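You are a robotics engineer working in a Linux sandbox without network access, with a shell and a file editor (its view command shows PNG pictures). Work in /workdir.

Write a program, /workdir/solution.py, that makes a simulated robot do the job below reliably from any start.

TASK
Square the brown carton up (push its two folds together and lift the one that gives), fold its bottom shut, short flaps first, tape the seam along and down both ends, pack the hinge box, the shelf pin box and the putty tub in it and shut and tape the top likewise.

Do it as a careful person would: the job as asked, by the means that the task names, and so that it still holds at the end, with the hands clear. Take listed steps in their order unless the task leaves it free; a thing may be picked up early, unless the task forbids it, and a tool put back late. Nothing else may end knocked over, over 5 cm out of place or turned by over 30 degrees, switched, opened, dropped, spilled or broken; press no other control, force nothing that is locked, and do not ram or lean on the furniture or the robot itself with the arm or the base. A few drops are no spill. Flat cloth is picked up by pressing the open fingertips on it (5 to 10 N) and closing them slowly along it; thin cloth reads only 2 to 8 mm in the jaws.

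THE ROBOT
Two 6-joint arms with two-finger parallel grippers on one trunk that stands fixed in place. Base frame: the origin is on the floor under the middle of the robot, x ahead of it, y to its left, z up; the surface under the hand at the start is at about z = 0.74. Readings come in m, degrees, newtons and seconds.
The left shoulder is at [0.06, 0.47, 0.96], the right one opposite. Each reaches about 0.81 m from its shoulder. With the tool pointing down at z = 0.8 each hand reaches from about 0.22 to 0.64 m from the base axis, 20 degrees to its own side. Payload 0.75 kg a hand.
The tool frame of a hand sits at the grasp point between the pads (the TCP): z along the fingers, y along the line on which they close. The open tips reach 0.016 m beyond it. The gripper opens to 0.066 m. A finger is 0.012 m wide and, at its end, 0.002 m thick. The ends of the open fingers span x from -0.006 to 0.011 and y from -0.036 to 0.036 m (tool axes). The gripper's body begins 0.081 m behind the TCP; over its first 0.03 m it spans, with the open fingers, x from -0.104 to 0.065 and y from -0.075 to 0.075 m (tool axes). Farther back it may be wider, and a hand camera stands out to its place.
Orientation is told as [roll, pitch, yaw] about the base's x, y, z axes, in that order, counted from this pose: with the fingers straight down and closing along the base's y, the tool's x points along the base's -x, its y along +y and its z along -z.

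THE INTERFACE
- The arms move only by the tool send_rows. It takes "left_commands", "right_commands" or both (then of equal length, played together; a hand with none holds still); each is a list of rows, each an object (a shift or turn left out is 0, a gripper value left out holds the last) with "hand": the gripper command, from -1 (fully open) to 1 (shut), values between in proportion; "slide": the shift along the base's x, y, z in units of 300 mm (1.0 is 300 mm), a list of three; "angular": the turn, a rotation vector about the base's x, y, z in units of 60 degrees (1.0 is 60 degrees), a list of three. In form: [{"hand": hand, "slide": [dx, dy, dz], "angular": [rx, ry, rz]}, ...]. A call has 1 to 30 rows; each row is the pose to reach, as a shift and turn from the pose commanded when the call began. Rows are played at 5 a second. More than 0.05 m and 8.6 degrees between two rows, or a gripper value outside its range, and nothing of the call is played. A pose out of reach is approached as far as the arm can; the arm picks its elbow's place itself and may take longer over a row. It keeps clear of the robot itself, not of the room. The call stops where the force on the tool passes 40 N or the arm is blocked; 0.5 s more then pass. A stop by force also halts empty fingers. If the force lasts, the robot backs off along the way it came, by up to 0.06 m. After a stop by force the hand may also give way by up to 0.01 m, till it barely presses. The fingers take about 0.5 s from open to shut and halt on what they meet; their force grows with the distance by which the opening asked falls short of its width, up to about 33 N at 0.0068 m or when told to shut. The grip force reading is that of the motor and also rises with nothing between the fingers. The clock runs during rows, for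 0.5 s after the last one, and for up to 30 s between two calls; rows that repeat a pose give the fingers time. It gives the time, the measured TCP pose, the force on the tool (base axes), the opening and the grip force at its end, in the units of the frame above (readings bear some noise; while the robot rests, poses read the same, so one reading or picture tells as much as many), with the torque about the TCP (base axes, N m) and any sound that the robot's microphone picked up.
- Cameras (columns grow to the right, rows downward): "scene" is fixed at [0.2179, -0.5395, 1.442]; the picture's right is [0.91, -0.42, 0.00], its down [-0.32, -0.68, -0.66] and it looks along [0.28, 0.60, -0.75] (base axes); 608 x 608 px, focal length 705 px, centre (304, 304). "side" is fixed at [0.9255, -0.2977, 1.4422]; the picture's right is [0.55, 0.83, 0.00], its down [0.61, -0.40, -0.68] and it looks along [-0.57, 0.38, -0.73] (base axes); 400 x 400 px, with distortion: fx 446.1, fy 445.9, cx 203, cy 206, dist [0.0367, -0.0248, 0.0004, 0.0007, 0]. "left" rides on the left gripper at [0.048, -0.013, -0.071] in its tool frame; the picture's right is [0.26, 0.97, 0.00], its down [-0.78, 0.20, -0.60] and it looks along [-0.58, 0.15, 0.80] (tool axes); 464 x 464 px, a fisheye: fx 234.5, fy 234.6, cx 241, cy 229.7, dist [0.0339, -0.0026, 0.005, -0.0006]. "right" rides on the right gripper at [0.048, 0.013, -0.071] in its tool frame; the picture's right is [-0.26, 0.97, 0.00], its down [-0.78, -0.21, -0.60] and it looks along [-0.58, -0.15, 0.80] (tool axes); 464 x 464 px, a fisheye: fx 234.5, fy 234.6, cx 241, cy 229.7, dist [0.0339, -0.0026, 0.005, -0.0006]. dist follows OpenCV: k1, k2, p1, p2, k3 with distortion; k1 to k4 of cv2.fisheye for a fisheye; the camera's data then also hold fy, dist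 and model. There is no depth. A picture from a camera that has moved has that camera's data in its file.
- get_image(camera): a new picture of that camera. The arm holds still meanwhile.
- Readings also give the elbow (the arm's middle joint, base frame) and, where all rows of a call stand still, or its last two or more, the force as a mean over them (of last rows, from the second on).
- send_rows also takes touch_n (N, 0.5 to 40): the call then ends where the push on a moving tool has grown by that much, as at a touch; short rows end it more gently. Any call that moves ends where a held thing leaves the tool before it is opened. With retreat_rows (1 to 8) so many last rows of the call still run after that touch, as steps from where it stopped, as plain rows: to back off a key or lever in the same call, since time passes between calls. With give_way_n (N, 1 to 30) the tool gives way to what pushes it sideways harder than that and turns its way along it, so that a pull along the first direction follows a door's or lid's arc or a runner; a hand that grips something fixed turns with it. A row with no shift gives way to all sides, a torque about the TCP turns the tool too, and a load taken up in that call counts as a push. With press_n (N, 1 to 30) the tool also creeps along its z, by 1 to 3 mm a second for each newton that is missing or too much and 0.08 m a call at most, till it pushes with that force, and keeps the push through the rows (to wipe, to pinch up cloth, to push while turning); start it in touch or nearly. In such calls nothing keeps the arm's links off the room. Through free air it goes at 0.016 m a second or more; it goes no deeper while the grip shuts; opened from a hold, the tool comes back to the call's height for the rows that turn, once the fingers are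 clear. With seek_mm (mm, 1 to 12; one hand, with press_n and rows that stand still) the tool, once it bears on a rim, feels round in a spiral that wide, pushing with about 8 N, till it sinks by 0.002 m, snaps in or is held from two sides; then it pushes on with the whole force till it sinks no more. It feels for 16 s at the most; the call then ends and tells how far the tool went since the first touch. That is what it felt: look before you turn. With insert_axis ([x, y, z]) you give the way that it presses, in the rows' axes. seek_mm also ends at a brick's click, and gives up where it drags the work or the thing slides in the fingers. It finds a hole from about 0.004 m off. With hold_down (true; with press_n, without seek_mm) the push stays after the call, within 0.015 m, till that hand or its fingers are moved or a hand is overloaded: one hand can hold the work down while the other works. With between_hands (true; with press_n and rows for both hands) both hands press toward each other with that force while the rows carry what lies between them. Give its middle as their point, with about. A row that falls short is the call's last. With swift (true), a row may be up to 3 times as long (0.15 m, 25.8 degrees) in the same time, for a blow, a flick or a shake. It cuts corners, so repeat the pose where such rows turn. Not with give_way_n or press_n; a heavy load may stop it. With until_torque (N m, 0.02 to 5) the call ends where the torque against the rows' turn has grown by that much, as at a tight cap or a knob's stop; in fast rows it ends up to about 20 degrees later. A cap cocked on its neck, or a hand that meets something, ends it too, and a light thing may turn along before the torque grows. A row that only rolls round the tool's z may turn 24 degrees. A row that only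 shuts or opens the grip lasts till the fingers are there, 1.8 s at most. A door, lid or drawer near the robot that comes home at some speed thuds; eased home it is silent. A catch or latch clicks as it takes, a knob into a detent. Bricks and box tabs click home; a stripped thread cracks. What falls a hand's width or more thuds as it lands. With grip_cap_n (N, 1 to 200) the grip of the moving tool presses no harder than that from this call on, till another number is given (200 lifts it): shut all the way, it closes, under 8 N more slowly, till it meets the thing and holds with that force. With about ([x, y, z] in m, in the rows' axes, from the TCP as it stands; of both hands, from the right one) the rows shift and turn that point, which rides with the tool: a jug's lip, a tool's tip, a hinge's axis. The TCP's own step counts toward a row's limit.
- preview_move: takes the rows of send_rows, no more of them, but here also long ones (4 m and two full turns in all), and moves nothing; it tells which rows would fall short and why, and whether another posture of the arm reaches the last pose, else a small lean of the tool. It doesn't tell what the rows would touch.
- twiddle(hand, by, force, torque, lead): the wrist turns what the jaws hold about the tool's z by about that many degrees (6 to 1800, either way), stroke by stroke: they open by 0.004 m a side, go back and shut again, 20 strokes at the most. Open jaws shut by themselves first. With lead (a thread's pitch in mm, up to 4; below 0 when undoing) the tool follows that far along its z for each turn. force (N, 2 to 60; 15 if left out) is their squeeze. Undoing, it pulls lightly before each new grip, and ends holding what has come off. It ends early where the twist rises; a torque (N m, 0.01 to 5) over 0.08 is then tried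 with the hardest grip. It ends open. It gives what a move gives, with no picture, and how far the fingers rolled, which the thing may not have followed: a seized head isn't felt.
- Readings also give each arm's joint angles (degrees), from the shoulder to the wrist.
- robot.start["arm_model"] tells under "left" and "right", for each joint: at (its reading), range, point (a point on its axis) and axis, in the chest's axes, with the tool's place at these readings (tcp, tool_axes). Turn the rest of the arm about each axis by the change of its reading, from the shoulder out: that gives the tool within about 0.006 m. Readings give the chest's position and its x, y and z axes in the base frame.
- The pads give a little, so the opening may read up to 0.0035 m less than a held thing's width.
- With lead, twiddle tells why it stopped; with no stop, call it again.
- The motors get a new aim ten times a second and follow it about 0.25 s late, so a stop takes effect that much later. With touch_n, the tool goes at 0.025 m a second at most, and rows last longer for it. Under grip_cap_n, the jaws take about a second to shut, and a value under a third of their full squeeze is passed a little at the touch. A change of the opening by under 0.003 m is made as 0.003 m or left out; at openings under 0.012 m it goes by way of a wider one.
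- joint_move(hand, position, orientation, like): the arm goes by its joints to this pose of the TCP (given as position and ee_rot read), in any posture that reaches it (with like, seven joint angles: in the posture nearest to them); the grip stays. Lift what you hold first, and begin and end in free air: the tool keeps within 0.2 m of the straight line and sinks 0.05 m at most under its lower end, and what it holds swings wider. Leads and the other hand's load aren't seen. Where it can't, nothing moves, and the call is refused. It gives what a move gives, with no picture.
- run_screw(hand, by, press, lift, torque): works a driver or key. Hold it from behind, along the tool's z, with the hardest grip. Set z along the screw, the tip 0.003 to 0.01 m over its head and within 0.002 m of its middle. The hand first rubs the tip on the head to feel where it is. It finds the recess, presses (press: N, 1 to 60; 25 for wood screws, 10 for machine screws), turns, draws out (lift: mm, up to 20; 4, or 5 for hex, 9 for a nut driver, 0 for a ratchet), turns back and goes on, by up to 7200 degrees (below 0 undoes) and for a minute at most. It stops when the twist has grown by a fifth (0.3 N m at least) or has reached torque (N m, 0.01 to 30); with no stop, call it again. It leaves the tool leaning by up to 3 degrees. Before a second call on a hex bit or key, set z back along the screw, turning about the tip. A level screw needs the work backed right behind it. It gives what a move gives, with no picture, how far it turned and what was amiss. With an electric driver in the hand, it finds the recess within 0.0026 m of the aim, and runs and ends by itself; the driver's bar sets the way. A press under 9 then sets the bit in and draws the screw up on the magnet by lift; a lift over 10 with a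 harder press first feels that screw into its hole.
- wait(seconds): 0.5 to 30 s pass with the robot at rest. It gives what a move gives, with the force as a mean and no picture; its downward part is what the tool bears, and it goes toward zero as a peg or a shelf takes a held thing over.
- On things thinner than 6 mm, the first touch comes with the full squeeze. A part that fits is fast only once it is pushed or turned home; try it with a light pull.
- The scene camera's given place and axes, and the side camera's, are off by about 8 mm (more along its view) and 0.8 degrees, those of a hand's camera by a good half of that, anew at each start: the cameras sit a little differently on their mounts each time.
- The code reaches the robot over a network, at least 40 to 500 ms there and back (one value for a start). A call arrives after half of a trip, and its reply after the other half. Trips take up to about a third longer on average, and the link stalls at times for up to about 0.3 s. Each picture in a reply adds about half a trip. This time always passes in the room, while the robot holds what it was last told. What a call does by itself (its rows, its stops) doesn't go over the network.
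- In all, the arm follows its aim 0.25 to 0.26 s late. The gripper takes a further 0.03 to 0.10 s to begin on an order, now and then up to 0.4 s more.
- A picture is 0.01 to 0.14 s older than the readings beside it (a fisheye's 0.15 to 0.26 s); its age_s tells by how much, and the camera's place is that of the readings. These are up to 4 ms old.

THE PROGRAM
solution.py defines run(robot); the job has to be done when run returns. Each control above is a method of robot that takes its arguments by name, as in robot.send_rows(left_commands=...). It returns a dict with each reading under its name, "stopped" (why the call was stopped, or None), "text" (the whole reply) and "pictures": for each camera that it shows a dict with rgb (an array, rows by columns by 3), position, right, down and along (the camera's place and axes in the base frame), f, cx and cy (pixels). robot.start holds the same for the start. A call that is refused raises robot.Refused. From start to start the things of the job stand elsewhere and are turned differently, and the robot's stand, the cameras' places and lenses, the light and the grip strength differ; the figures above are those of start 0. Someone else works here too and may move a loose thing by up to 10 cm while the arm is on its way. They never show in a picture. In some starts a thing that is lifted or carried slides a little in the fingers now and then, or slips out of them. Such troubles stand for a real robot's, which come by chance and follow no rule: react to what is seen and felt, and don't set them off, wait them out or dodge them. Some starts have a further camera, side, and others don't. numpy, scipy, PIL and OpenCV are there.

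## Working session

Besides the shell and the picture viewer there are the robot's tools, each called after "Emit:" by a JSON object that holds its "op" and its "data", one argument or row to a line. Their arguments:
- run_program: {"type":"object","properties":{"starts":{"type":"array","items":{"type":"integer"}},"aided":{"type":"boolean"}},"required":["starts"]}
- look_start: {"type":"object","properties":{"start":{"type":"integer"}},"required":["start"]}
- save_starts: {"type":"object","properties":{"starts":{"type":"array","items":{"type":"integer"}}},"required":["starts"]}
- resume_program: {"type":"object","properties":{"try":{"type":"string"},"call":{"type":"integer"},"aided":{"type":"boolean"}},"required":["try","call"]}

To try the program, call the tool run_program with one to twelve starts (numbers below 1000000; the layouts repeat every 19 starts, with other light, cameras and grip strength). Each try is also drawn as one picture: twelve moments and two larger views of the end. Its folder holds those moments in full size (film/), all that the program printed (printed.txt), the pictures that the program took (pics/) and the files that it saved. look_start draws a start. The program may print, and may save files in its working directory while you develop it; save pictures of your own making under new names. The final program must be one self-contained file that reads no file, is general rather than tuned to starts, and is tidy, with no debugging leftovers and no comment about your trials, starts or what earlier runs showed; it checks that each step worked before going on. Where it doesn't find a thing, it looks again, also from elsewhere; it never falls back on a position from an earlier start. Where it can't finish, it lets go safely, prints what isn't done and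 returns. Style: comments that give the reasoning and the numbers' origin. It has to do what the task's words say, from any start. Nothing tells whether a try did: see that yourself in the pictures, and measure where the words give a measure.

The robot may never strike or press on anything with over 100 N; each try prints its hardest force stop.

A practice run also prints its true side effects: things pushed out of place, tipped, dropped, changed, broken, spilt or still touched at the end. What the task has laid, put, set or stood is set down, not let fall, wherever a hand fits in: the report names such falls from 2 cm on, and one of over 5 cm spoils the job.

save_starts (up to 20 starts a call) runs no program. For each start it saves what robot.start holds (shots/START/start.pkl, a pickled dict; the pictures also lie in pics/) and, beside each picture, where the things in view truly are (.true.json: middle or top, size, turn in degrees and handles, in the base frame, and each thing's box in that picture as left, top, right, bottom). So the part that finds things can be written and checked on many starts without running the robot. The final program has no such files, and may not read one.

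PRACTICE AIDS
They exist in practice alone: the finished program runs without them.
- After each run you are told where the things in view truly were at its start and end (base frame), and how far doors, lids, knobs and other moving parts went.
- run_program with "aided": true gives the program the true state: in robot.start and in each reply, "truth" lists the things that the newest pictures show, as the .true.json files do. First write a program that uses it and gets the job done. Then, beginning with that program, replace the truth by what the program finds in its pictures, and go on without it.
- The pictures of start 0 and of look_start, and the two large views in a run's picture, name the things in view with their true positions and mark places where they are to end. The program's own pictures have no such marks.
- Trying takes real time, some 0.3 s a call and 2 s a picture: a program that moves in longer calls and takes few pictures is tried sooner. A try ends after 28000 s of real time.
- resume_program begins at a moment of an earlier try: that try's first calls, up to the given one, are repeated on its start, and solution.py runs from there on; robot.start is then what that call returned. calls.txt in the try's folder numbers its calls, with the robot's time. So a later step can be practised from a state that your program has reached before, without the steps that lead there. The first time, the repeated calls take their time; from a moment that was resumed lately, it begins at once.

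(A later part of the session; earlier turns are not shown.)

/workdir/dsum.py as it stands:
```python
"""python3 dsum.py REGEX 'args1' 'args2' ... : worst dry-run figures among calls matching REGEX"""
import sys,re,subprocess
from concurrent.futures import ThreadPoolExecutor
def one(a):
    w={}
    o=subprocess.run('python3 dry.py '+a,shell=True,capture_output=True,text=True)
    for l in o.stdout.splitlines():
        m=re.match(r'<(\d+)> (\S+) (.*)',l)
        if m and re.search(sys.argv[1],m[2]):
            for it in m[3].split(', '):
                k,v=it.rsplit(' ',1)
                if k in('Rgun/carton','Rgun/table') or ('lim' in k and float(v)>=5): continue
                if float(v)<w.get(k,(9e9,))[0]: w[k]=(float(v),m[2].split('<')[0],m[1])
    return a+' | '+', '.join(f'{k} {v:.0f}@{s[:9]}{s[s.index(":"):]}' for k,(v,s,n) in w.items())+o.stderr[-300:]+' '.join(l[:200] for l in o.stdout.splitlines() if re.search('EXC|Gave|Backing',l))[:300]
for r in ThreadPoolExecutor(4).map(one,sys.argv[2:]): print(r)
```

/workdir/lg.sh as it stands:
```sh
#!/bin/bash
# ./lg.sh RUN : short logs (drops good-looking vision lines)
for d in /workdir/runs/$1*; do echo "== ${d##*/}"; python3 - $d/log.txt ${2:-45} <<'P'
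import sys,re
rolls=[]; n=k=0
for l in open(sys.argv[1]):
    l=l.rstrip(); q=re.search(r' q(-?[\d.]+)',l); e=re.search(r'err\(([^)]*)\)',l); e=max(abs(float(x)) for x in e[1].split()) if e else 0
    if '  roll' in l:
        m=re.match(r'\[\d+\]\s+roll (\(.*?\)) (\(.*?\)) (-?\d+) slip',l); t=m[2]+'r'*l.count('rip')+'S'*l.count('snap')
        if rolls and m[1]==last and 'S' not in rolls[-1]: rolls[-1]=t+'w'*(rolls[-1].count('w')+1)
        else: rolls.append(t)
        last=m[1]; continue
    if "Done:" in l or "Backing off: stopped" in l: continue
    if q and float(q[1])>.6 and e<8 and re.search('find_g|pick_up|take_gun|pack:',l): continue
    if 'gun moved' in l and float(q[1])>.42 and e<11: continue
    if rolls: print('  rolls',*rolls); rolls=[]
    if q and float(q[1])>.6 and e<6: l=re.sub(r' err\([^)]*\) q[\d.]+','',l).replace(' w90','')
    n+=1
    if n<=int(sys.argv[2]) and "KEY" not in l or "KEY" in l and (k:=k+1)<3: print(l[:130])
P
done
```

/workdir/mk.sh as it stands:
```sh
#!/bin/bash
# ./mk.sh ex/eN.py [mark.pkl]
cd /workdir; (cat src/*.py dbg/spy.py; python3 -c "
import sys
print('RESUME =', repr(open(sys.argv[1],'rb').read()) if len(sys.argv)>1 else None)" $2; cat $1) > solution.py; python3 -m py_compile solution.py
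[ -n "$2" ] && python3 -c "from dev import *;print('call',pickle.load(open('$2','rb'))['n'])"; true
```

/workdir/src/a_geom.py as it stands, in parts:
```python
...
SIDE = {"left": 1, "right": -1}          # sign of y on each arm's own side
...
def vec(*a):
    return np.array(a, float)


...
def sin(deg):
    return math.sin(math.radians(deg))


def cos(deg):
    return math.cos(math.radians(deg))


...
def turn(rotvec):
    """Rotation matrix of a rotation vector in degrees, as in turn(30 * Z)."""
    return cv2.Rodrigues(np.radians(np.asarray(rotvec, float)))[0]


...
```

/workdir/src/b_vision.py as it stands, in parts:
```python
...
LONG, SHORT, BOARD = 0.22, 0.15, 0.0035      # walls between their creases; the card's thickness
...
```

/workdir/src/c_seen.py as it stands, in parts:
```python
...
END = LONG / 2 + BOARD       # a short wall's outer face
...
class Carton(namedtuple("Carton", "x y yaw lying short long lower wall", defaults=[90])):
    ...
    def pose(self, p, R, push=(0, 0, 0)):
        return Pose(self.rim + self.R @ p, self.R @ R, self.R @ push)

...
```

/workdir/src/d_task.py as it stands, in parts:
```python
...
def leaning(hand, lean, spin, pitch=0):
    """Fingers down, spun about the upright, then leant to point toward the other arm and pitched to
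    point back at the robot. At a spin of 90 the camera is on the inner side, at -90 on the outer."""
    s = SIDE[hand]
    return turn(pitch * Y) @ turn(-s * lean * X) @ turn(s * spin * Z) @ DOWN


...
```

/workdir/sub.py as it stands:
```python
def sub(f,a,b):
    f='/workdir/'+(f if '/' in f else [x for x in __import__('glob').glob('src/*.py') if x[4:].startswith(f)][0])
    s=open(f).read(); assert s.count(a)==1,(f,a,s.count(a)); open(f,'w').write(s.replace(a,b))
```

```bash
cd /workdir && sed -n 70,114p src/a_geom.py && ./mk.sh ex/none.py && python3 dry.py -v | grep -n "shove" | head -60
```

```text
def mirror(hand, p, R):
    M = np.diag([1.0, -SIDE[hand], 1.0])
    return M @ p, M @ R @ M


def forward(hand, q):
    """TCP position and tool axes at six joint angles."""
    plane = turn(q[0] * Z)
    upper = plane @ turn((q[1] + ELBOW_KINK - 90) * Y)
    fore = plane @ turn((q[1] + q[2] - 90) * Y)
    G = fore @ turn(q[3] * X) @ turn(q[4] * Y) @ turn(q[5] * X)
    p = SHOULDER + UPPER_ARM * upper[:, 0] + FOREARM * fore[:, 0] + WRIST_TO_TCP * G[:, 0]
    return mirror(hand, p, np.stack([-G[:, 2], G[:, 1], G[:, 0]], 1))


def inverse(hand, p, R, near):
    """Joint angles (elbow up) for a TCP pose; of the two wrist postures the one closer to near."""
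    p, R = mirror(hand, p, R)
    d = p - WRIST_TO_TCP * R[:, 2] - SHOULDER
    span = min(np.linalg.norm(d), UPPER_ARM + FOREARM - 0.003)      # never quite stretched
    rise = atan2(d[2], math.hypot(d[0], d[1]))
    upper = rise + acos((UPPER_ARM**2 + span**2 - FOREARM**2) / (2 * UPPER_ARM * span))
    fore = rise - acos((FOREARM**2 + span**2 - UPPER_ARM**2) / (2 * FOREARM * span))
    arm = [atan2(d[1], d[0]), 90 - upper - ELBOW_KINK, upper + ELBOW_KINK - fore]
    F = turn(arm[0] * Z) @ turn(-fore * Y)
    z = F.T @ R[:, 2]
    roll, bend = atan2(z[1], -z[2]), acos(z[0])
    y = (F @ turn(roll * X) @ turn(bend * Y)).T @ R[:, 1]
    spin = atan2(y[2], y[1])
    both = vec(*arm, roll, bend, spin), vec(*arm, wrap(roll + 180), -bend, wrap(spin + 180))
    return min(both, key=lambda q: np.abs(q - near).sum())


def jacobian(hand, q):
    """Shift (m) and turn (radians) of the TCP per degree of each joint, 6 x 6."""
    p, R = forward(hand, q)
    columns = []
    for step in 0.01 * np.eye(6):
        p1, R1 = forward(hand, q + step)
        W = R1 @ R.T
        columns.append(np.r_[p1 - p, W[2, 1], W[0, 2], W[1, 0]] / 0.01)
    return np.stack(columns, 1)


37:<37> shove:3<shift:16  L(28 23 119 41 33 -96) R(47 37 91 28 37 -63)
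38:<38> shove:5<shift:16  L(36 27 111 37 33 -84) R(44 33 99 31 35 -70)
39:<39> shove:6<shift:16  L(35 26 113 38 33 -86) R(43 32 101 32 34 -72)
40:<40> shove:7<shift:16  L(32 17 113 32 41 -80) R(41 23 102 28 41 -68)
65:<67> shove:3<shift:10 R lim7 -4, R -step -355, right -rowdeg -10 L(26 34 76 36 78 -107) R(58 15 100 -0 51 -179)
66:<68> shove:5<shift:10 R lim7 -5, R -step -354, right -rowdeg -9 L(44 11 113 38 32 -64) R(39 25 85 14 64 113)
67:<69> shove:6<shift:10  L(42 10 116 40 32 -67) R(38 23 88 14 63 111)
68:<70> shove:7<shift:10  L(39 1 114 33 42 -61) R(35 17 86 13 72 111)
120:<121> shove:3<shift:10  L(42 9 116 40 32 -68) R(38 23 89 14 63 111)
121:<122> shove:5<shift:10 R lim7 -5, R -step -354, right -rowdeg -9 L(28 33 78 36 76 -106) R(57 19 95 -0 53 -180)
122:<123> shove:6<shift:10 R lim7 -5 L(26 34 76 36 77 -107) R(58 16 99 -0 51 -179)
123:<124> shove:7<shift:10 R lim7 -4 L(24 32 67 34 88 -103) R(59 8 99 -0 60 -178)
196:<196> shove:3<shift:10 R lim7 -4, R -step -355, right -rowdeg -10 L(26 40 80 37 70 -114) R(58 23 105 -0 39 -179)
197:<197> shove:5<shift:10 R lim7 -5, R -step -353, right -rowdeg -9 L(44 21 117 57 23 -85) R(39 31 90 15 53 110)
198:<198> shove:6<shift:10  L(42 19 119 60 23 -89) R(38 29 93 16 52 108)
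199:<199> shove:7<shift:10  L(39 9 120 46 31 -76) R(35 21 94 15 60 107)
```

```bash
cd /workdir && python3 - <<'E'
from sub import sub
sub('d_','''    """One open fingertip on each side of an upright edge. The right wrist would pass
    through straight if it leant as far as the left, so its slimmer side leads."""
    s, (lean, spin, front) = SIDE[hand], (35, -90, -0.002) if hand == "left" else (14, 90, 0.009)
    R = turn(-33 * Z) @ leaning(hand, lean, spin)
    spot = s * vec(SHORT / 2 + BOARD + off - 0.033 * cos(33), END + off - 0.033 * sin(33), 0)
    return carton.pose(spot + (up - 0.02) * Z - front * R[:, 0], R, -s * push * vec(0.3, 1, 0))
''','''    """One open fingertip on each side of an upright edge. The left hand leans farther, to reach the far edge."""
    s, R = SIDE[hand], turn(-33 * Z) @ leaning(hand, 35 if hand == "left" else 22, -90)
    spot = s * vec(SHORT / 2 + BOARD + off - 0.033 * cos(33), END + off - 0.033 * sin(33), 0)
    return carton.pose(spot + (up - 0.02) * Z + 0.002 * R[:, 0], R, -s * push * vec(0.3, 1, 0))
''')
E
./mk.sh ex/none.py && python3 dry.py -v | grep "shove" | tail -12; python3 dsum.py shove 'y=-.07' 'y=.03' 'y=-.07 gap=.262' 'y=.03 gap=.21'; python3 dry.py -v y=-.07 | grep "shove" | tail -16
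```

```text
<67> shove:3<shift:10  L(26 34 76 36 78 -107) R(58 13 106 -1 40 1)
<68> shove:5<shift:10  L(44 11 113 38 32 -64) R(37 24 89 23 60 -74)
<69> shove:6<shift:10  L(42 10 116 40 32 -67) R(35 22 92 23 59 -76)
<70> shove:7<shift:10  L(39 1 114 33 42 -61) R(33 15 89 22 68 -75)
<121> shove:3<shift:10 R elbow 41 L(42 9 116 40 32 -68) R(35 22 92 23 59 -77)
<122> shove:5<shift:10  L(28 33 78 36 76 -106) R(57 16 101 -0 41 0)
<123> shove:6<shift:10  L(26 34 76 36 77 -107) R(58 13 105 -0 40 1)
<124> shove:7<shift:10  L(24 32 67 34 88 -103) R(59 4 105 -1 49 2)
<196> shove:3<shift:10  L(26 40 80 37 70 -114) R(58 21 111 -1 27 1)
<197> shove:5<shift:10  L(44 21 117 57 23 -85) R(37 30 93 26 49 -80)
<198> shove:6<shift:10  L(42 19 119 60 23 -89) R(35 29 96 27 49 -82)
<199> shove:7<shift:10  L(39 9 120 46 31 -76) R(33 20 97 25 57 -81)
y=-.07 | R elbow 41@shove:3:3
y=.03 | R elbow 41@shove:3:3
y=-.07 gap=.262 | R elbow 41@shove:3:3, Rrail/carton 2@shove:5:5, Rcam/carton 4@shove:5:5, Lrail/carton 2@shove:5:5, Lcam/carton 4@shove:5:5
y=.03 gap=.21 | R elbow 41@shove:3:3
<37> shove:3<shift:16  L(34 26 113 38 33 -87) R(43 32 101 32 34 -72)
<38> shove:5<shift:16  L(42 31 103 33 34 -74) R(39 29 107 35 33 -79)
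<39> shove:6<shift:16  L(40 30 105 34 34 -77) R(37 28 109 36 33 -82)
<40> shove:7<shift:16  L(38 21 106 29 41 -72) R(35 19 110 30 41 -76)
<67> shove:3<shift:10  L(31 39 67 36 78 -101) R(53 6 115 2 37 -5)
<68> shove:5<shift:10  L(44 11 113 38 32 -64) R(37 24 89 23 60 -74)
<69> shove:6<shift:10  L(42 10 116 40 32 -67) R(35 22 92 23 59 -76)
<70> shove:7<shift:10  L(39 1 114 33 42 -61) R(33 15 89 22 68 -75)
<121> shove:3<shift:10 R elbow 41 L(42 9 116 40 32 -68) R(35 22 92 23 59 -77)
<122> shove:5<shift:10  L(33 38 69 36 76 -100) R(53 9 111 2 38 -6)
<123> shove:6<shift:10  L(31 39 67 36 78 -101) R(53 6 115 2 37 -5)
<124> shove:7<shift:10  L(28 38 58 35 88 -97) R(54 -3 114 2 47 -4)
<196> shove:3<shift:10  L(31 45 71 38 70 -107) R(53 15 120 3 23 -6)
<197> shove:5<shift:10  L(44 21 117 57 23 -85) R(37 30 93 26 49 -80)
<198> shove:6<shift:10  L(42 19 119 60 23 -89) R(35 29 96 27 49 -82)
<199> shove:7<shift:10  L(39 9 120 46 31 -76) R(33 20 97 25 57 -81)
```

```bash
cd /workdir; ./mk.sh ex/none.py
```

```text
(no output)
```

Emit:
{"op": "run_program", "data": {
  "starts": [8,9,13,10],
  "aided": true
}}

```text
start 8: the program ran to its end; ended at 838 s after 419 calls; force stops 0; side effects: none; picture: runs/065_start8/film.png
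truly, at the start (base frame, m): brown carton middle [0.38, -0.045, 0.742], turned 90.0 degrees; hinge box middle [0.428, 0.363, 0.77], turned -96.0 degrees; brown carton inside top [0.425, -0.045, 0.818], turned 90.0 degrees; shelf pin box middle [0.338, 0.366, 0.767], turned -88.0 degrees; putty tub middle [0.253, 0.37, 0.772], turned -92.0 degrees; returns board middle [0.343, 0.366, 0.746], turned -92.0 degrees; brown carton left top flap middle [0.295, -0.08, 0.748], turned to 0.0 degrees (shut 90.0, open 0.0); brown carton front top flap middle [0.291, -0.045, 0.742], turned to 0.0 degrees (shut 90.0, open 0.0); brown carton left wall middle [0.38, -0.08, 0.748], turned to 2.0 degrees (shut 90.0, open 0.0); brown carton back top flap middle [0.291, 0.105, 0.751], turned to 0.0 degrees (shut 90.0, open 0.0); brown carton back wall middle [0.38, 0.105, 0.751], turned to 178.0 degrees (shut 90.0, open 0.0); brown carton right top flap middle [0.295, 0.14, 0.744], turned to -0.0 degrees (shut 90.0, open 0.0); brown carton left bottom flap middle [0.465, -0.08, 0.748], turned to 0.0 degrees (shut 90.0, open 0.0); brown carton right bottom flap middle [0.465, 0.14, 0.744], turned to -0.0 degrees (shut 90.0, open 0.0); brown carton front bottom flap middle [0.469, -0.045, 0.742], turned to 0.0 degrees (shut 90.0, open 0.0); brown carton right wall middle [0.38, 0.14, 0.744], turned to 2.0 degrees (shut 90.0, open 0.0)
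truly, at the end (base frame, m): brown carton middle [0.327, -0.067, 0.793], turned 133.0 degrees; hinge box middle [0.355, 0.043, 0.765], turned 47.0 degrees; brown carton inside top [0.383, -0.015, 0.748], turned 133.0 degrees; shelf pin box middle [0.404, 0.008, 0.758], turned 43.0 degrees; putty tub middle [0.452, -0.041, 0.767], turned 13.0 degrees; brown carton right top flap middle [0.332, 0.041, 0.839], turned to 89.9 degrees (shut 90.0, open 0.0); brown carton right wall middle [0.305, 0.069, 0.792], turned to 88.3 degrees (shut 90.0, open 0.0); red tape gun middle [0.402, -0.304, 0.769], turned -7.0 degrees; brown carton left top flap middle [0.431, -0.068, 0.839], turned to 89.9 degrees (shut 90.0, open 0.0); brown carton left wall middle [0.458, -0.095, 0.792], turned to 88.3 degrees (shut 90.0, open 0.0); brown carton back top flap middle [0.408, 0.015, 0.843], turned to 90.2 degrees (shut 90.0, open 0.0); brown carton front top flap middle [0.355, -0.041, 0.843], turned to 90.2 degrees (shut 90.0, open 0.0); brown carton back wall middle [0.436, 0.041, 0.792], turned to 91.7 degrees (shut 90.0, open 0.0); brown carton left bottom flap middle [0.431, -0.068, 0.745], turned to 89.7 degrees (shut 90.0, open 0.0); brown carton back bottom flap middle [0.408, 0.015, 0.742], turned to 90.0 degrees (shut 90.0, open 0.0); returns board middle [0.343, 0.366, 0.746], turned -92.0 degrees
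truly, parts that move: brown carton left top flap turns from 90 (shut) to 0 (open) degrees: 0 at the start, 0 to 100.6 on the way, 89.9 at the end; brown carton front top flap turns from 90 (shut) to 0 (open) degrees: 0 at the start, -0.3 to 90.3 on the way, 90.2 at the end; brown carton left wall turns from 90 (shut) to 0 (open) degrees: 2 at the start, 2 to 135 on the way, 88.3 at the end; brown carton back top flap turns from 90 (shut) to 0 (open) degrees: 0 at the start, -4 to 90.2 on the way, 90.2 at the end; brown carton back wall turns from 90 (shut) to 0 (open) degrees: 178 at the start, 45 to 178 on the way, 91.7 at the end; brown carton right top flap turns from 90 (shut) to 0 (open) degrees: -0 at the start, -0 to 98.1 on the way, 89.9 at the end; brown carton left bottom flap turns from 90 (shut) to 0 (open) degrees: 0 at the start, 0 to 100.9 on the way, 89.7 at the end; brown carton right bottom flap turns from 90 (shut) to 0 (open) degrees: -0 at the start, -0 to 97.9 on the way, 89.7 at the end
[419] PRINT Done: tape the top

start 9: the program ran to its end; ended at 825 s after 416 calls; force stops 0; side effects: none; picture: runs/065_start9/film.png
truly, at the start (base frame, m): brown carton middle [0.38, -0.045, 0.742], turned 90.0 degrees; hinge box middle [0.524, 0.405, 0.77], turned -86.0 degrees; brown carton inside top [0.425, -0.045, 0.818], turned 90.0 degrees; shelf pin box middle [0.435, 0.393, 0.767], turned -78.0 degrees; putty tub middle [0.35, 0.381, 0.772], turned -82.0 degrees; brown carton left wall middle [0.38, -0.08, 0.748], turned to 2.0 degrees (shut 90.0, open 0.0); brown carton left top flap middle [0.295, -0.08, 0.748], turned to 0.0 degrees (shut 90.0, open 0.0); brown carton front top flap middle [0.291, -0.045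, 0.742], turned to 0.0 degrees (shut 90.0, open 0.0); brown carton left bottom flap middle [0.465, -0.08, 0.748], turned to 0.0 degrees (shut 90.0, open 0.0); brown carton back wall middle [0.38, 0.105, 0.751], turned to 178.0 degrees (shut 90.0, open 0.0); brown carton front bottom flap middle [0.469, -0.045, 0.742], turned to 0.0 degrees (shut 90.0, open 0.0); brown carton back top flap middle [0.291, 0.105, 0.751], turned to 0.0 degrees (shut 90.0, open 0.0); returns board middle [0.439, 0.394, 0.746], turned -82.0 degrees; brown carton back bottom flap middle [0.469, 0.105, 0.751], turned to 0.0 degrees (shut 90.0, open 0.0); brown carton right wall middle [0.38, 0.14, 0.744], turned to 2.0 degrees (shut 90.0, open 0.0); brown carton right top flap middle [0.295, 0.14, 0.744], turned to -0.0 degrees (shut 90.0, open 0.0)
truly, at the end (base frame, m): brown carton middle [0.321, -0.065, 0.792], turned 133.0 degrees; hinge box middle [0.347, 0.054, 0.765], turned 42.0 degrees; brown carton inside top [0.377, -0.012, 0.748], turned 133.0 degrees; shelf pin box middle [0.4, 0.01, 0.758], turned 43.0 degrees; putty tub middle [0.447, -0.039, 0.767], turned 26.0 degrees; brown carton right top flap middle [0.326, 0.042, 0.839], turned to 89.7 degrees (shut 90.0, open 0.0); red tape gun middle [0.448, -0.315, 0.769], turned 16.0 degrees; brown carton right wall middle [0.3, 0.07, 0.792], turned to 89.9 degrees (shut 90.0, open 0.0); brown carton left top flap middle [0.427, -0.065, 0.839], turned to 89.7 degrees (shut 90.0, open 0.0); brown carton left wall middle [0.454, -0.093, 0.792], turned to 89.9 degrees (shut 90.0, open 0.0); brown carton back top flap middle [0.405, 0.015, 0.843], turned to 89.9 degrees (shut 90.0, open 0.0); brown carton front top flap middle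 [0.349, -0.038, 0.843], turned to 90.1 degrees (shut 90.0, open 0.0); brown carton right bottom flap middle [0.326, 0.042, 0.745], turned to 89.7 degrees (shut 90.0, open 0.0); brown carton back wall middle [0.432, 0.041, 0.792], turned to 90.1 degrees (shut 90.0, open 0.0); brown carton left bottom flap middle [0.427, -0.065, 0.745], turned to 89.7 degrees (shut 90.0, open 0.0); brown carton back bottom flap middle [0.405, 0.015, 0.742], turned to 90.0 degrees (shut 90.0, open 0.0)
truly, parts that move: brown carton left wall turns from 90 (shut) to 0 (open) degrees: 2 at the start, 2 to 134.4 on the way, 89.9 at the end; brown carton left top flap turns from 90 (shut) to 0 (open) degrees: 0 at the start, 0 to 100.8 on the way, 89.7 at the end; brown carton front top flap turns from 90 (shut) to 0 (open) degrees: 0 at the start, -0.3 to 90.2 on the way, 90.1 at the end; brown carton left bottom flap turns from 90 (shut) to 0 (open) degrees: 0 at the start, 0 to 101 on the way, 89.7 at the end; brown carton back wall turns from 90 (shut) to 0 (open) degrees: 178 at the start, 45.6 to 178 on the way, 90.1 at the end; brown carton front bottom flap turns from 90 (shut) to 0 (open) degrees: 0 at the start, 0 to 90.3 on the way, 90 at the end; brown carton back top flap turns from 90 (shut) to 0 (open) degrees: 0 at the start, -2.8 to 90 on the way, 89.9 at the end; brown carton back bottom flap turns from 90 (shut) to 0 (open) degrees: 0 at the start, 0 to 90.3 on the way, 90 at the end
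[416] PRINT Done: tape the top

start 13: the program ran to its end; ended at 981 s after 499 calls; force stops 0; side effects: none; picture: runs/065_start13/film.png
truly, at the start (base frame, m): brown carton middle [0.38, -0.095, 0.742], turned 90.0 degrees; hinge box middle [0.35, 0.285, 0.77], turned 180.0 degrees; brown carton inside top [0.425, -0.095, 0.818], turned 90.0 degrees; shelf pin box middle [0.344, 0.375, 0.767], turned -172.0 degrees; putty tub middle [0.339, 0.46, 0.772], turned -177.0 degrees; brown carton front top flap middle [0.291, -0.095, 0.742], turned to 0.0 degrees (shut 90.0, open 0.0); brown carton left wall middle [0.38, -0.13, 0.748], turned to 2.0 degrees (shut 90.0, open 0.0); brown carton left top flap middle [0.295, -0.13, 0.748], turned to 0.0 degrees (shut 90.0, open 0.0); brown carton back wall middle [0.38, 0.055, 0.751], turned to 178.0 degrees (shut 90.0, open 0.0); brown carton back top flap middle [0.291, 0.055, 0.751], turned to 0.0 degrees (shut 90.0, open 0.0); brown carton front bottom flap middle [0.469, -0.095, 0.742], turned to 0.0 degrees (shut 90.0, open 0.0); brown carton left bottom flap middle [0.465, -0.13, 0.748], turned to 0.0 degrees (shut 90.0, open 0.0); brown carton right top flap middle [0.295, 0.09, 0.744], turned to -0.0 degrees (shut 90.0, open 0.0); returns board middle [0.344, 0.37, 0.746], turned -177.0 degrees; brown carton back bottom flap middle [0.469, 0.055, 0.751], turned to 0.0 degrees (shut 90.0, open 0.0); brown carton right bottom flap middle [0.465, 0.09, 0.744], turned to -0.0 degrees (shut 90.0, open 0.0)
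truly, at the end (base frame, m): brown carton middle [0.316, -0.071, 0.792], turned 132.0 degrees; hinge box middle [0.348, 0.038, 0.765], turned -131.0 degrees; shelf pin box middle [0.393, -0.005, 0.758], turned -138.0 degrees; putty tub middle [0.442, -0.053, 0.767], turned -72.0 degrees; brown carton right top flap middle [0.325, 0.036, 0.839], turned to 89.9 degrees (shut 90.0, open 0.0); brown carton right wall middle [0.3, 0.064, 0.792], turned to 89.9 degrees (shut 90.0, open 0.0); red tape gun middle [0.431, -0.351, 0.769], turned 11.0 degrees; brown carton left top flap middle [0.423, -0.075, 0.839], turned to 89.9 degrees (shut 90.0, open 0.0); brown carton left wall middle [0.448, -0.103, 0.792], turned to 89.9 degrees (shut 90.0, open 0.0); brown carton back top flap middle [0.403, 0.006, 0.843], turned to 90.2 degrees (shut 90.0, open 0.0); brown carton front top flap middle [0.345, -0.045, 0.843], turned to 90.2 degrees (shut 90.0, open 0.0); brown carton back wall middle [0.431, 0.031, 0.792], turned to 90.1 degrees (shut 90.0, open 0.0); brown carton left bottom flap middle [0.423, -0.075, 0.745], turned to 89.7 degrees (shut 90.0, open 0.0); brown carton back bottom flap middle [0.403, 0.006, 0.742], turned to 90.0 degrees (shut 90.0, open 0.0); returns board middle [0.344, 0.37, 0.746], turned -177.0 degrees; carton leaflet middle [0.732, -0.007, 0.873], turned -94.0 degrees
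truly, parts that move: brown carton front top flap turns from 90 (shut) to 0 (open) degrees: 0 at the start, -0.5 to 90.3 on the way, 90.2 at the end; brown carton left wall turns from 90 (shut) to 0 (open) degrees: 2 at the start, 2 to 134.8 on the way, 89.9 at the end; brown carton left top flap turns from 90 (shut) to 0 (open) degrees: 0 at the start, 0 to 100.5 on the way, 89.9 at the end; brown carton back wall turns from 90 (shut) to 0 (open) degrees: 178 at the start, 45.2 to 178 on the way, 90.1 at the end; brown carton back top flap turns from 90 (shut) to 0 (open) degrees: 0 at the start, -3.6 to 90.3 on the way, 90.2 at the end; brown carton front bottom flap turns from 90 (shut) to 0 (open) degrees: 0 at the start, -1 to 90.3 on the way, 90 at the end; brown carton left bottom flap turns from 90 (shut) to 0 (open) degrees: 0 at the start, 0 to 100.9 on the way, 89.7 at the end; brown carton right top flap turns from 90 (shut) to 0 (open) degrees: -0 at the start, -0 to 97.7 on the way, 89.9 at the end
[499] PRINT Done: tape the top

start 10: the program ran to its end; ended at 887 s after 422 calls; force stops 0; side effects: none; picture: runs/065_start10/film.png
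truly, at the start (base frame, m): brown carton middle [0.38, -0.045, 0.742], turned 90.0 degrees; hinge box middle [0.309, 0.451, 0.77], turned 59.0 degrees; brown carton inside top [0.425, -0.045, 0.818], turned 90.0 degrees; shelf pin box middle [0.389, 0.41, 0.767], turned 67.0 degrees; putty tub middle [0.464, 0.371, 0.772], turned 63.0 degrees; brown carton left wall middle [0.38, -0.08, 0.748], turned to 2.0 degrees (shut 90.0, open 0.0); brown carton left top flap middle [0.295, -0.08, 0.748], turned to 0.0 degrees (shut 90.0, open 0.0); brown carton front top flap middle [0.291, -0.045, 0.742], turned to 0.0 degrees (shut 90.0, open 0.0); brown carton left bottom flap middle [0.465, -0.08, 0.748], turned to 0.0 degrees (shut 90.0, open 0.0); brown carton front bottom flap middle [0.469, -0.045, 0.742], turned to 0.0 degrees (shut 90.0, open 0.0); brown carton back wall middle [0.38, 0.105, 0.751], turned to 178.0 degrees (shut 90.0, open 0.0); brown carton back top flap middle [0.291, 0.105, 0.751], turned to 0.0 degrees (shut 90.0, open 0.0); brown carton back bottom flap middle [0.469, 0.105, 0.751], turned to 0.0 degrees (shut 90.0, open 0.0); brown carton right bottom flap middle [0.465, 0.14, 0.744], turned to -0.0 degrees (shut 90.0, open 0.0); returns board middle [0.384, 0.412, 0.746], turned 63.0 degrees; red tape gun middle [0.421, -0.296, 0.769], turned 21.0 degrees
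truly, at the end (base frame, m): brown carton middle [0.328, -0.07, 0.792], turned 133.0 degrees; hinge box middle [0.354, 0.046, 0.765], turned -135.0 degrees; brown carton inside top [0.384, -0.017, 0.748], turned 133.0 degrees; shelf pin box middle [0.403, 0.004, 0.758], turned -135.0 degrees; putty tub middle [0.452, -0.04, 0.767], turned 165.0 degrees; brown carton right top flap middle [0.332, 0.039, 0.839], turned to 89.8 degrees (shut 90.0, open 0.0); brown carton right wall middle [0.305, 0.066, 0.792], turned to 87.8 degrees (shut 90.0, open 0.0); red tape gun middle [0.43, -0.294, 0.769], turned 22.0 degrees; brown carton left top flap middle [0.432, -0.069, 0.839], turned to 89.8 degrees (shut 90.0, open 0.0); brown carton left wall middle [0.459, -0.096, 0.792], turned to 87.8 degrees (shut 90.0, open 0.0); brown carton back top flap middle [0.408, 0.014, 0.843], turned to 89.5 degrees (shut 90.0, open 0.0); brown carton front top flap middle [0.356, -0.043, 0.843], turned to 90.2 degrees (shut 90.0, open 0.0); brown carton right bottom flap middle [0.332, 0.039, 0.745], turned to 89.7 degrees (shut 90.0, open 0.0); brown carton back wall middle [0.436, 0.04, 0.792], turned to 92.2 degrees (shut 90.0, open 0.0); brown carton left bottom flap middle [0.432, -0.069, 0.745], turned to 89.7 degrees (shut 90.0, open 0.0); brown carton back bottom flap middle [0.408, 0.014, 0.742], turned to 90.0 degrees (shut 90.0, open 0.0)
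truly, parts that move: brown carton left wall turns from 90 (shut) to 0 (open) degrees: 2 at the start, 2 to 134.2 on the way, 87.8 at the end; brown carton left top flap turns from 90 (shut) to 0 (open) degrees: 0 at the start, 0 to 100.8 on the way, 89.8 at the end; brown carton front top flap turns from 90 (shut) to 0 (open) degrees: 0 at the start, -1.3 to 90.3 on the way, 90.2 at the end; brown carton left bottom flap turns from 90 (shut) to 0 (open) degrees: 0 at the start, 0 to 101.1 on the way, 89.7 at the end; brown carton front bottom flap turns from 90 (shut) to 0 (open) degrees: 0 at the start, -1.5 to 90.3 on the way, 90 at the end; brown carton back wall turns from 90 (shut) to 0 (open) degrees: 178 at the start, 45.8 to 178 on the way, 92.2 at the end; brown carton back top flap turns from 90 (shut) to 0 (open) degrees: 0 at the start, -3.9 to 90.1 on the way, 89.5 at the end; brown carton back bottom flap turns from 90 (shut) to 0 (open) degrees: 0 at the start, -1.5 to 90.3 on the way, 90 at the end
[422] PRINT Done: tape the top
```

```bash
cd /workdir; cp -r src src_065; ./lg.sh 065 30
```

```text
== 065_start10
[22] flat (377 -44) -0 lying s0 l0 w2 err(-3 1 -0) (1 0 0 -2 -1 2) (1 0 -0 -2 1 1)
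[31] find_good:3 shelf pin box (389 409 770) q0.88 err(0 -1 -12)
[34] find_good:3 putty tub (467 368 780) q0.84 err(3 -3 -12)
[38] square_up:2 (378 -45) -0 lying s0 l0 w1 W=2
[70] square_up:6 (374 102) 0 lying s0 l0
[78] shift:17 (374 54) 0 lying s0 l0 w89 W=88
[90] tip_over:16 (386 52) 1  s0 l0 w90 err(-0 0 0) q0.60 W=85
[102] fold_shut:13 (387 52) 1  s40 l0 LB=56 RB=55 W=87
[116] fold_shut:13 (382 58) 4  s35 l30 BB=28 FB=26 LB=88 RB=88 W=88
[128] fold_shut:13 (379 56) 4  s85 l50 BB=49 FB=52 LB=89 RB=89 W=88
[136] shift:17 (375 -12) 43  s85 l50 BB=49 FB=52 LB=89 RB=89 W=88
[158]     tape:5 gun moved (-4 -0 12) q0.39 err(-3 -1 -0)
  rolls (-2 -143 -58) (0 -127 -72)wwwww (3 -126 -16)rr (15 -96 21) (-2 -96 24) (-3 -91 11)r (-3 -68 11)r (-3 0 11)rr (-2 120 7)rrr (4 151 -12) (9 127 -19)rwwwww (5 127 -59)rr (5 131 -59)S (10 174 -69) (22 -161 71)
[205] seal:13 (375 -12) 44  s90 l80 W=88
[209] BARE []
[217] shift:17 (374 55) 5  s85 l65 W=88
[230] tip_over:16 (341 59) -1 lying s0 l0 w92 W=88
[241] tip_over:16 (381 55) -1  s0 l0 W=88
[263] packed hinge(22 64 765)t0
[285] packed hinge(22 64 765)t0 shelf(28 -2 759)t0
[289] find_good:3 putty tub (466 369 780) q0.82 err(2 -2 -12)
[309] packed hinge(22 64 765)t0 shelf(28 -2 759)t0 putty(34 -66 767)t0
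[319] fold_shut:13 (381 54) -1  s55 l0 LT=56 RT=56 W=88
[332] fold_shut:13 (381 56) -1  s85 l25 BT=27 FT=23 LT=88 RT=88 W=88
[342] fold_shut:13 (382 55) -0  s85 l50 BT=52 FT=51 LT=89 RT=89 W=88
[351] shift:17 (377 -12) 43  s85 l50 BT=52 FT=51 LT=89 RT=89 W=88
[370]     tape:5 gun moved (-2 0 13) q0.33 err(-3 -0 3)
  rolls (-9 -143 -58) (9 -126 -68)wwwww (10 -126 -14)rrrS (24 -95 22) (-2 -96 25) (-4 -87 12)r (-2 -65 12)r (-4 0 11)rr (-6 109 12)rrr (-5 148 -11) (1 127 -18)rwwww (-0 126 -62)rrrS (-1 128 -56)S (1 182 -67) (9 -159 69)
[418] seal:13 (379 -14) 43  s90 l80 W=88
[422] BARE []
== 065_start13
[22] flat (387 -90) 1 lying s0 l0 w2 err(7 5 1) (-2 -0 -0 3 0 2) (-1 -0 -0 4 -3 2)
[25] find_gun:3 (586 -368) 10 q0.81 err(12 8 -0)
[28] find_good:3 hinge box (350 282 776) q0.59 err(-0 -3 -12)
[31] find_good:3 shelf pin box (343 376 770) q0.88 err(-1 1 -12)
[38] square_up:2 (387 -90) 1 lying s0 l0 w-0 err(7 5 1) q0.83 W=2
[68] square_up:6 (370 47) -0 lying s0 l0 w92 err(5 7 1) q0.76
[76] shift:17 (369 -7) -0 lying s0 l0 w89 W=88
[85] tip_over:16 (385 -8) 1  s5 l0 w90 err(6 6 1) q0.62 W=86
[94] fold_shut:13 (386 -10) 1  s40 l0 w90 err(6 4 1) q0.75 LB=55 RB=56 W=87
[110] fold_shut:13 (378 -6) 5  s40 l25 BB=26 FB=26 LB=84 RB=84
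[122] fold_shut:13 (378 -2) 8  s85 l50 BB=50 FB=50 LB=87 RB=87
[130] shift:17 (375 -11) 43  s85 l50 BB=50 FB=50 LB=87 RB=87
[133] find_gun:3 (587 -368) 10 q0.79 err(12 7 0)
[137] take_gun:5 (586 -367) 10 q0.77 err(11 8 0)
[151]     tape:5 gun moved (-1 0 18) q0.36 err(1 1 -10)
  rolls (-2 -142 -55) (9 -126 -62)wwww (8 -125 -10)rr (21 -98 30)
[163]     tape_up_first_end:5 gun moved (20 0 -23) q0.37 err(12 1 -6)
  rolls (-2 -98 31) (-8 -88 11)r (-6 -67 11)r (-7 3 11)r (-9 120 5)rS (-3 151 -7) (2 127 -9)wwww (4 128 -49)rr (1 131 -51)S (2 180 -61) (14 -157 80)
[200] seal:13 (376 -12) 43  s90 l80
[204] BARE [7, 8, 9, 10, 11, 12]
[207] find_gun:3 (591 -371) 11 q0.82 err(11 6 -0)
[211] take_gun:5 (591 -368) 12 q0.75 err(11 8 -0)
[224]     tape:5 gun moved (1 0 18) q0.38 err(1 1 -3)
  rolls (4 -138 -52) (12 -126 -62)wwww (11 -126 -9)rr (27 -93 30)
[235]     tape_up_first_end:5 gun moved (18 -0 -23) q0.31 err(11 1 -0)
  rolls (3 -96 31) (-2 -85 11)r (-0 -63 11)r (-3 8 11)r (-5 124 3)rrr (2 155 -8) (4 128 -6)wwww (11 79 9)r (10 50 12) (-4 118 5)r (-17 -158 84)S
[271] seal:13 (380 -17) 43  s90 l80 w90 err(6 3 0) q0.75
[275] BARE []
[283] shift:17 (375 -6) 6  s40 l85
[291] shift:17 (373 -8) 4  s40 l85
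[300] tip_over:16 (338 -6) -1 lying s0 l0 w91 err(5 6 0) q0.80
[310] tip_over:16 (377 -10) 1  s0 l0
[314] find_good:3 hinge box (350 281 776) q0.58 err(0 -4 -12)
[337] packed hinge(18 60 765)t0
  rolls (1 -143 -56) (7 -126 -63)wwww (8 -127 -9)rrS (23 -96 29)
  rolls (-1 -99 29) (-1 -89 12)r (-7 -68 11)r (-4 4 11)r (-8 120 5)rrr (-4 150 -11) (3 127 -12)wwww (3 127 -51)r (1 132 -53)rSS (3 181 -63) (13 -156 78)
== 065_start8
[22] flat (378 -45) -0 lying s0 l0 w2 err(-2 0 -0) (1 -0 0 -3 -0 -5) (1 -0 0 -3 -0 1)
[25] find_gun:3 (498 -379) -11 q0.22 err(-28 -15 0)
[34] find_good:3 shelf pin box (337 363 770) q0.89 err(-1 -3 -12)
[41] square_up:2 (379 -45) 0 lying s0 l0 w-1 W=2
[71] square_up:6 (372 88) 0 lying s0 l0 w92
[79] shift:17 (372 34) -0 lying s0 l0
[92] tip_over:16 (378 33) 1  s0 l0 W=88
[100] fold_shut:13 (379 33) 1  s45 l0 LB=56 RB=56 W=88
[113] fold_shut:13 (377 35) 4  s40 l25 BB=26 FB=26 LB=88 RB=88 W=88
[125] fold_shut:13 (375 34) 5  s85 l50 BB=52 FB=51 LB=88 RB=88 W=88
[133] shift:17 (377 -13) 43  s85 l50 BB=51 FB=51 LB=88 RB=88 W=88
[136] find_gun:3 (500 -376) -10 q0.23 err(-26 -12 0)
  rolls (-2 -137 -56) (-1 -127 -67)wwww (3 -126 -12)rr (9 -94 27)
[169]     tape_up_first_end:5 gun moved (22 -0 -12) q0.55 err(11 3 3)
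  rolls (-3 -95 29) (-9 -86 11)r (-4 -62 11)r (-3 8 11)rr (-5 125 1)rrr (2 158 -12) (8 128 -18)wwwww (6 127 -57)rr (5 130 -58)S (9 178 -67) (17 -158 74)
[204] seal:13 (378 -14) 43  s90 l80 W=88
[208] BARE []
[216] shift:17 (378 34) 4  s90 l80 W=88
[226] tip_over:16 (341 37) -0 lying s0 l0 w92 err(-3 1 -0) q0.59 W=88
[239] tip_over:16 (377 32) -1  s0 l0 W=88
[260] packed hinge(21 56 765)t0
[264] find_good:3 shelf pin box (338 363 770) q0.91 err(-0 -3 -12)
[283] packed hinge(19 59 765)t0 shelf(30 0 759)t0
[309] packed hinge(19 59 765)t0 shelf(30 0 759)t0 putty(32 -69 767)t0
[318] fold_shut:13 (378 34) -1  s55 l0 LT=56 RT=56 W=88
[332] fold_shut:13 (378 35) -1  s85 l25 BT=25 FT=24 LT=87 RT=87 W=88
[341] fold_shut:13 (377 35) -1  s85 l50 BT=52 FT=52 LT=88 RT=88 W=88
[349] shift:17 (377 -12) 42  s85 l50 BT=51 FT=51 LT=88 RT=88 W=88
[352] find_gun:3 (321 -425) -46 q0.11 err(-215 -58 0)
  rolls (0 -137 -57) (5 -124 -69)wwwww (9 -124 -13)rrrS (20 -92 24) (-5 -94 28) (-4 -85 12)r (-11 -63 11)r (-8 6 11)rr (-9 122 4)rrr (-2 152 -14) (4 127 -17)wwwww (2 125 -58)rrS (1 131 -59)rS (5 177 -66) (8 -161 69)
[415] seal:13 (379 -15) 43  s90 l85 W=88
[419] BARE []
== 065_start9
[22] flat (380 -46) -1 lying s0 l0 w2 err(0 -1 -1) (2 0 -0 -3 -2 2) (-0 0 0 0 0 -1)
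[31] find_good:3 shelf pin box (444 388 770) q0.86 err(9 -5 -12)
[38] square_up:2 (380 -45) -0 lying s0 l0 w-1 W=2
[72] square_up:6 (375 81) 0 lying s0 l0 w91
[80] shift:17 (375 33) -0 lying s0 l0
[91] tip_over:16 (379 33) -1  s5 l0 W=88
[103] fold_shut:13 (381 33) -1  s40 l0 LB=56 RB=55 FT=2 W=88
[116] fold_shut:13 (379 34) 4  s40 l25 BB=24 FB=24 LB=83 RB=83
[128] fold_shut:13 (381 37) 10  s85 l50 BB=50 FB=50 LB=87 RB=87
[137] shift:17 (375 -10) 43  s85 l50 BB=50 FB=50 LB=87 RB=87
  rolls (-1 -140 -59) (5 -127 -68)www (5 -126 -13)rr (12 -93 26)
[164]     tape_up_first_end:5 gun moved (20 0 -15) q0.48 err(11 4 6)
  rolls (-2 -97 27) (-4 -89 11)r (-3 -64 11)r (1 7 11)rr (-4 123 2)rrr (5 153 -10) (7 127 -10)wwww (6 126 -45)r (1 129 -49)S (1 172 -59) (12 -145 80)
[198] seal:13 (378 -14) 43  s90 l80
[202] BARE []
[210] shift:17 (377 32) 4  s85 l65
[221] tip_over:16 (340 34) -1 lying s0 l0
[234] tip_over:16 (375 33) -1  s0 l0
[256] packed hinge(24 67 765)t0
[260] find_good:3 shelf pin box (444 389 770) q0.87 err(9 -4 -12)
[281] packed hinge(24 67 765)t0 shelf(32 -1 759)t0
[306] packed hinge(24 67 765)t0 shelf(32 -1 759)t0 putty(32 -68 767)t0
[314] fold_shut:13 (377 33) -1  s55 l0 LT=56 RT=55
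[326] fold_shut:13 (376 34) 0  s85 l25 BT=24 FT=24 LT=83 RT=83
[338] fold_shut:13 (375 41) 2  s85 l50 BT=50 FT=50 LT=87 RT=87
[346] shift:17 (374 -11) 42  s85 l50 BT=50 FT=50 LT=87 RT=87
[367]     tape:5 gun moved (-4 -0 16) q0.40 err(-2 2 3)
  rolls (-2 -144 -58) (5 -126 -69)www (5 -125 -13)rrrS (15 -94 25) (-4 -97 27) (-2 -88 11)r (-1 -68 11)r (-3 2 12)rr (0 107 11)rrr (1 146 -11) (3 126 -12)www (1 127 -54)r (-1 131 -56)rSS (1 172 -60) (10 -151 80)
[412] seal:13 (378 -14) 43  s90 l85
[416] BARE []
```

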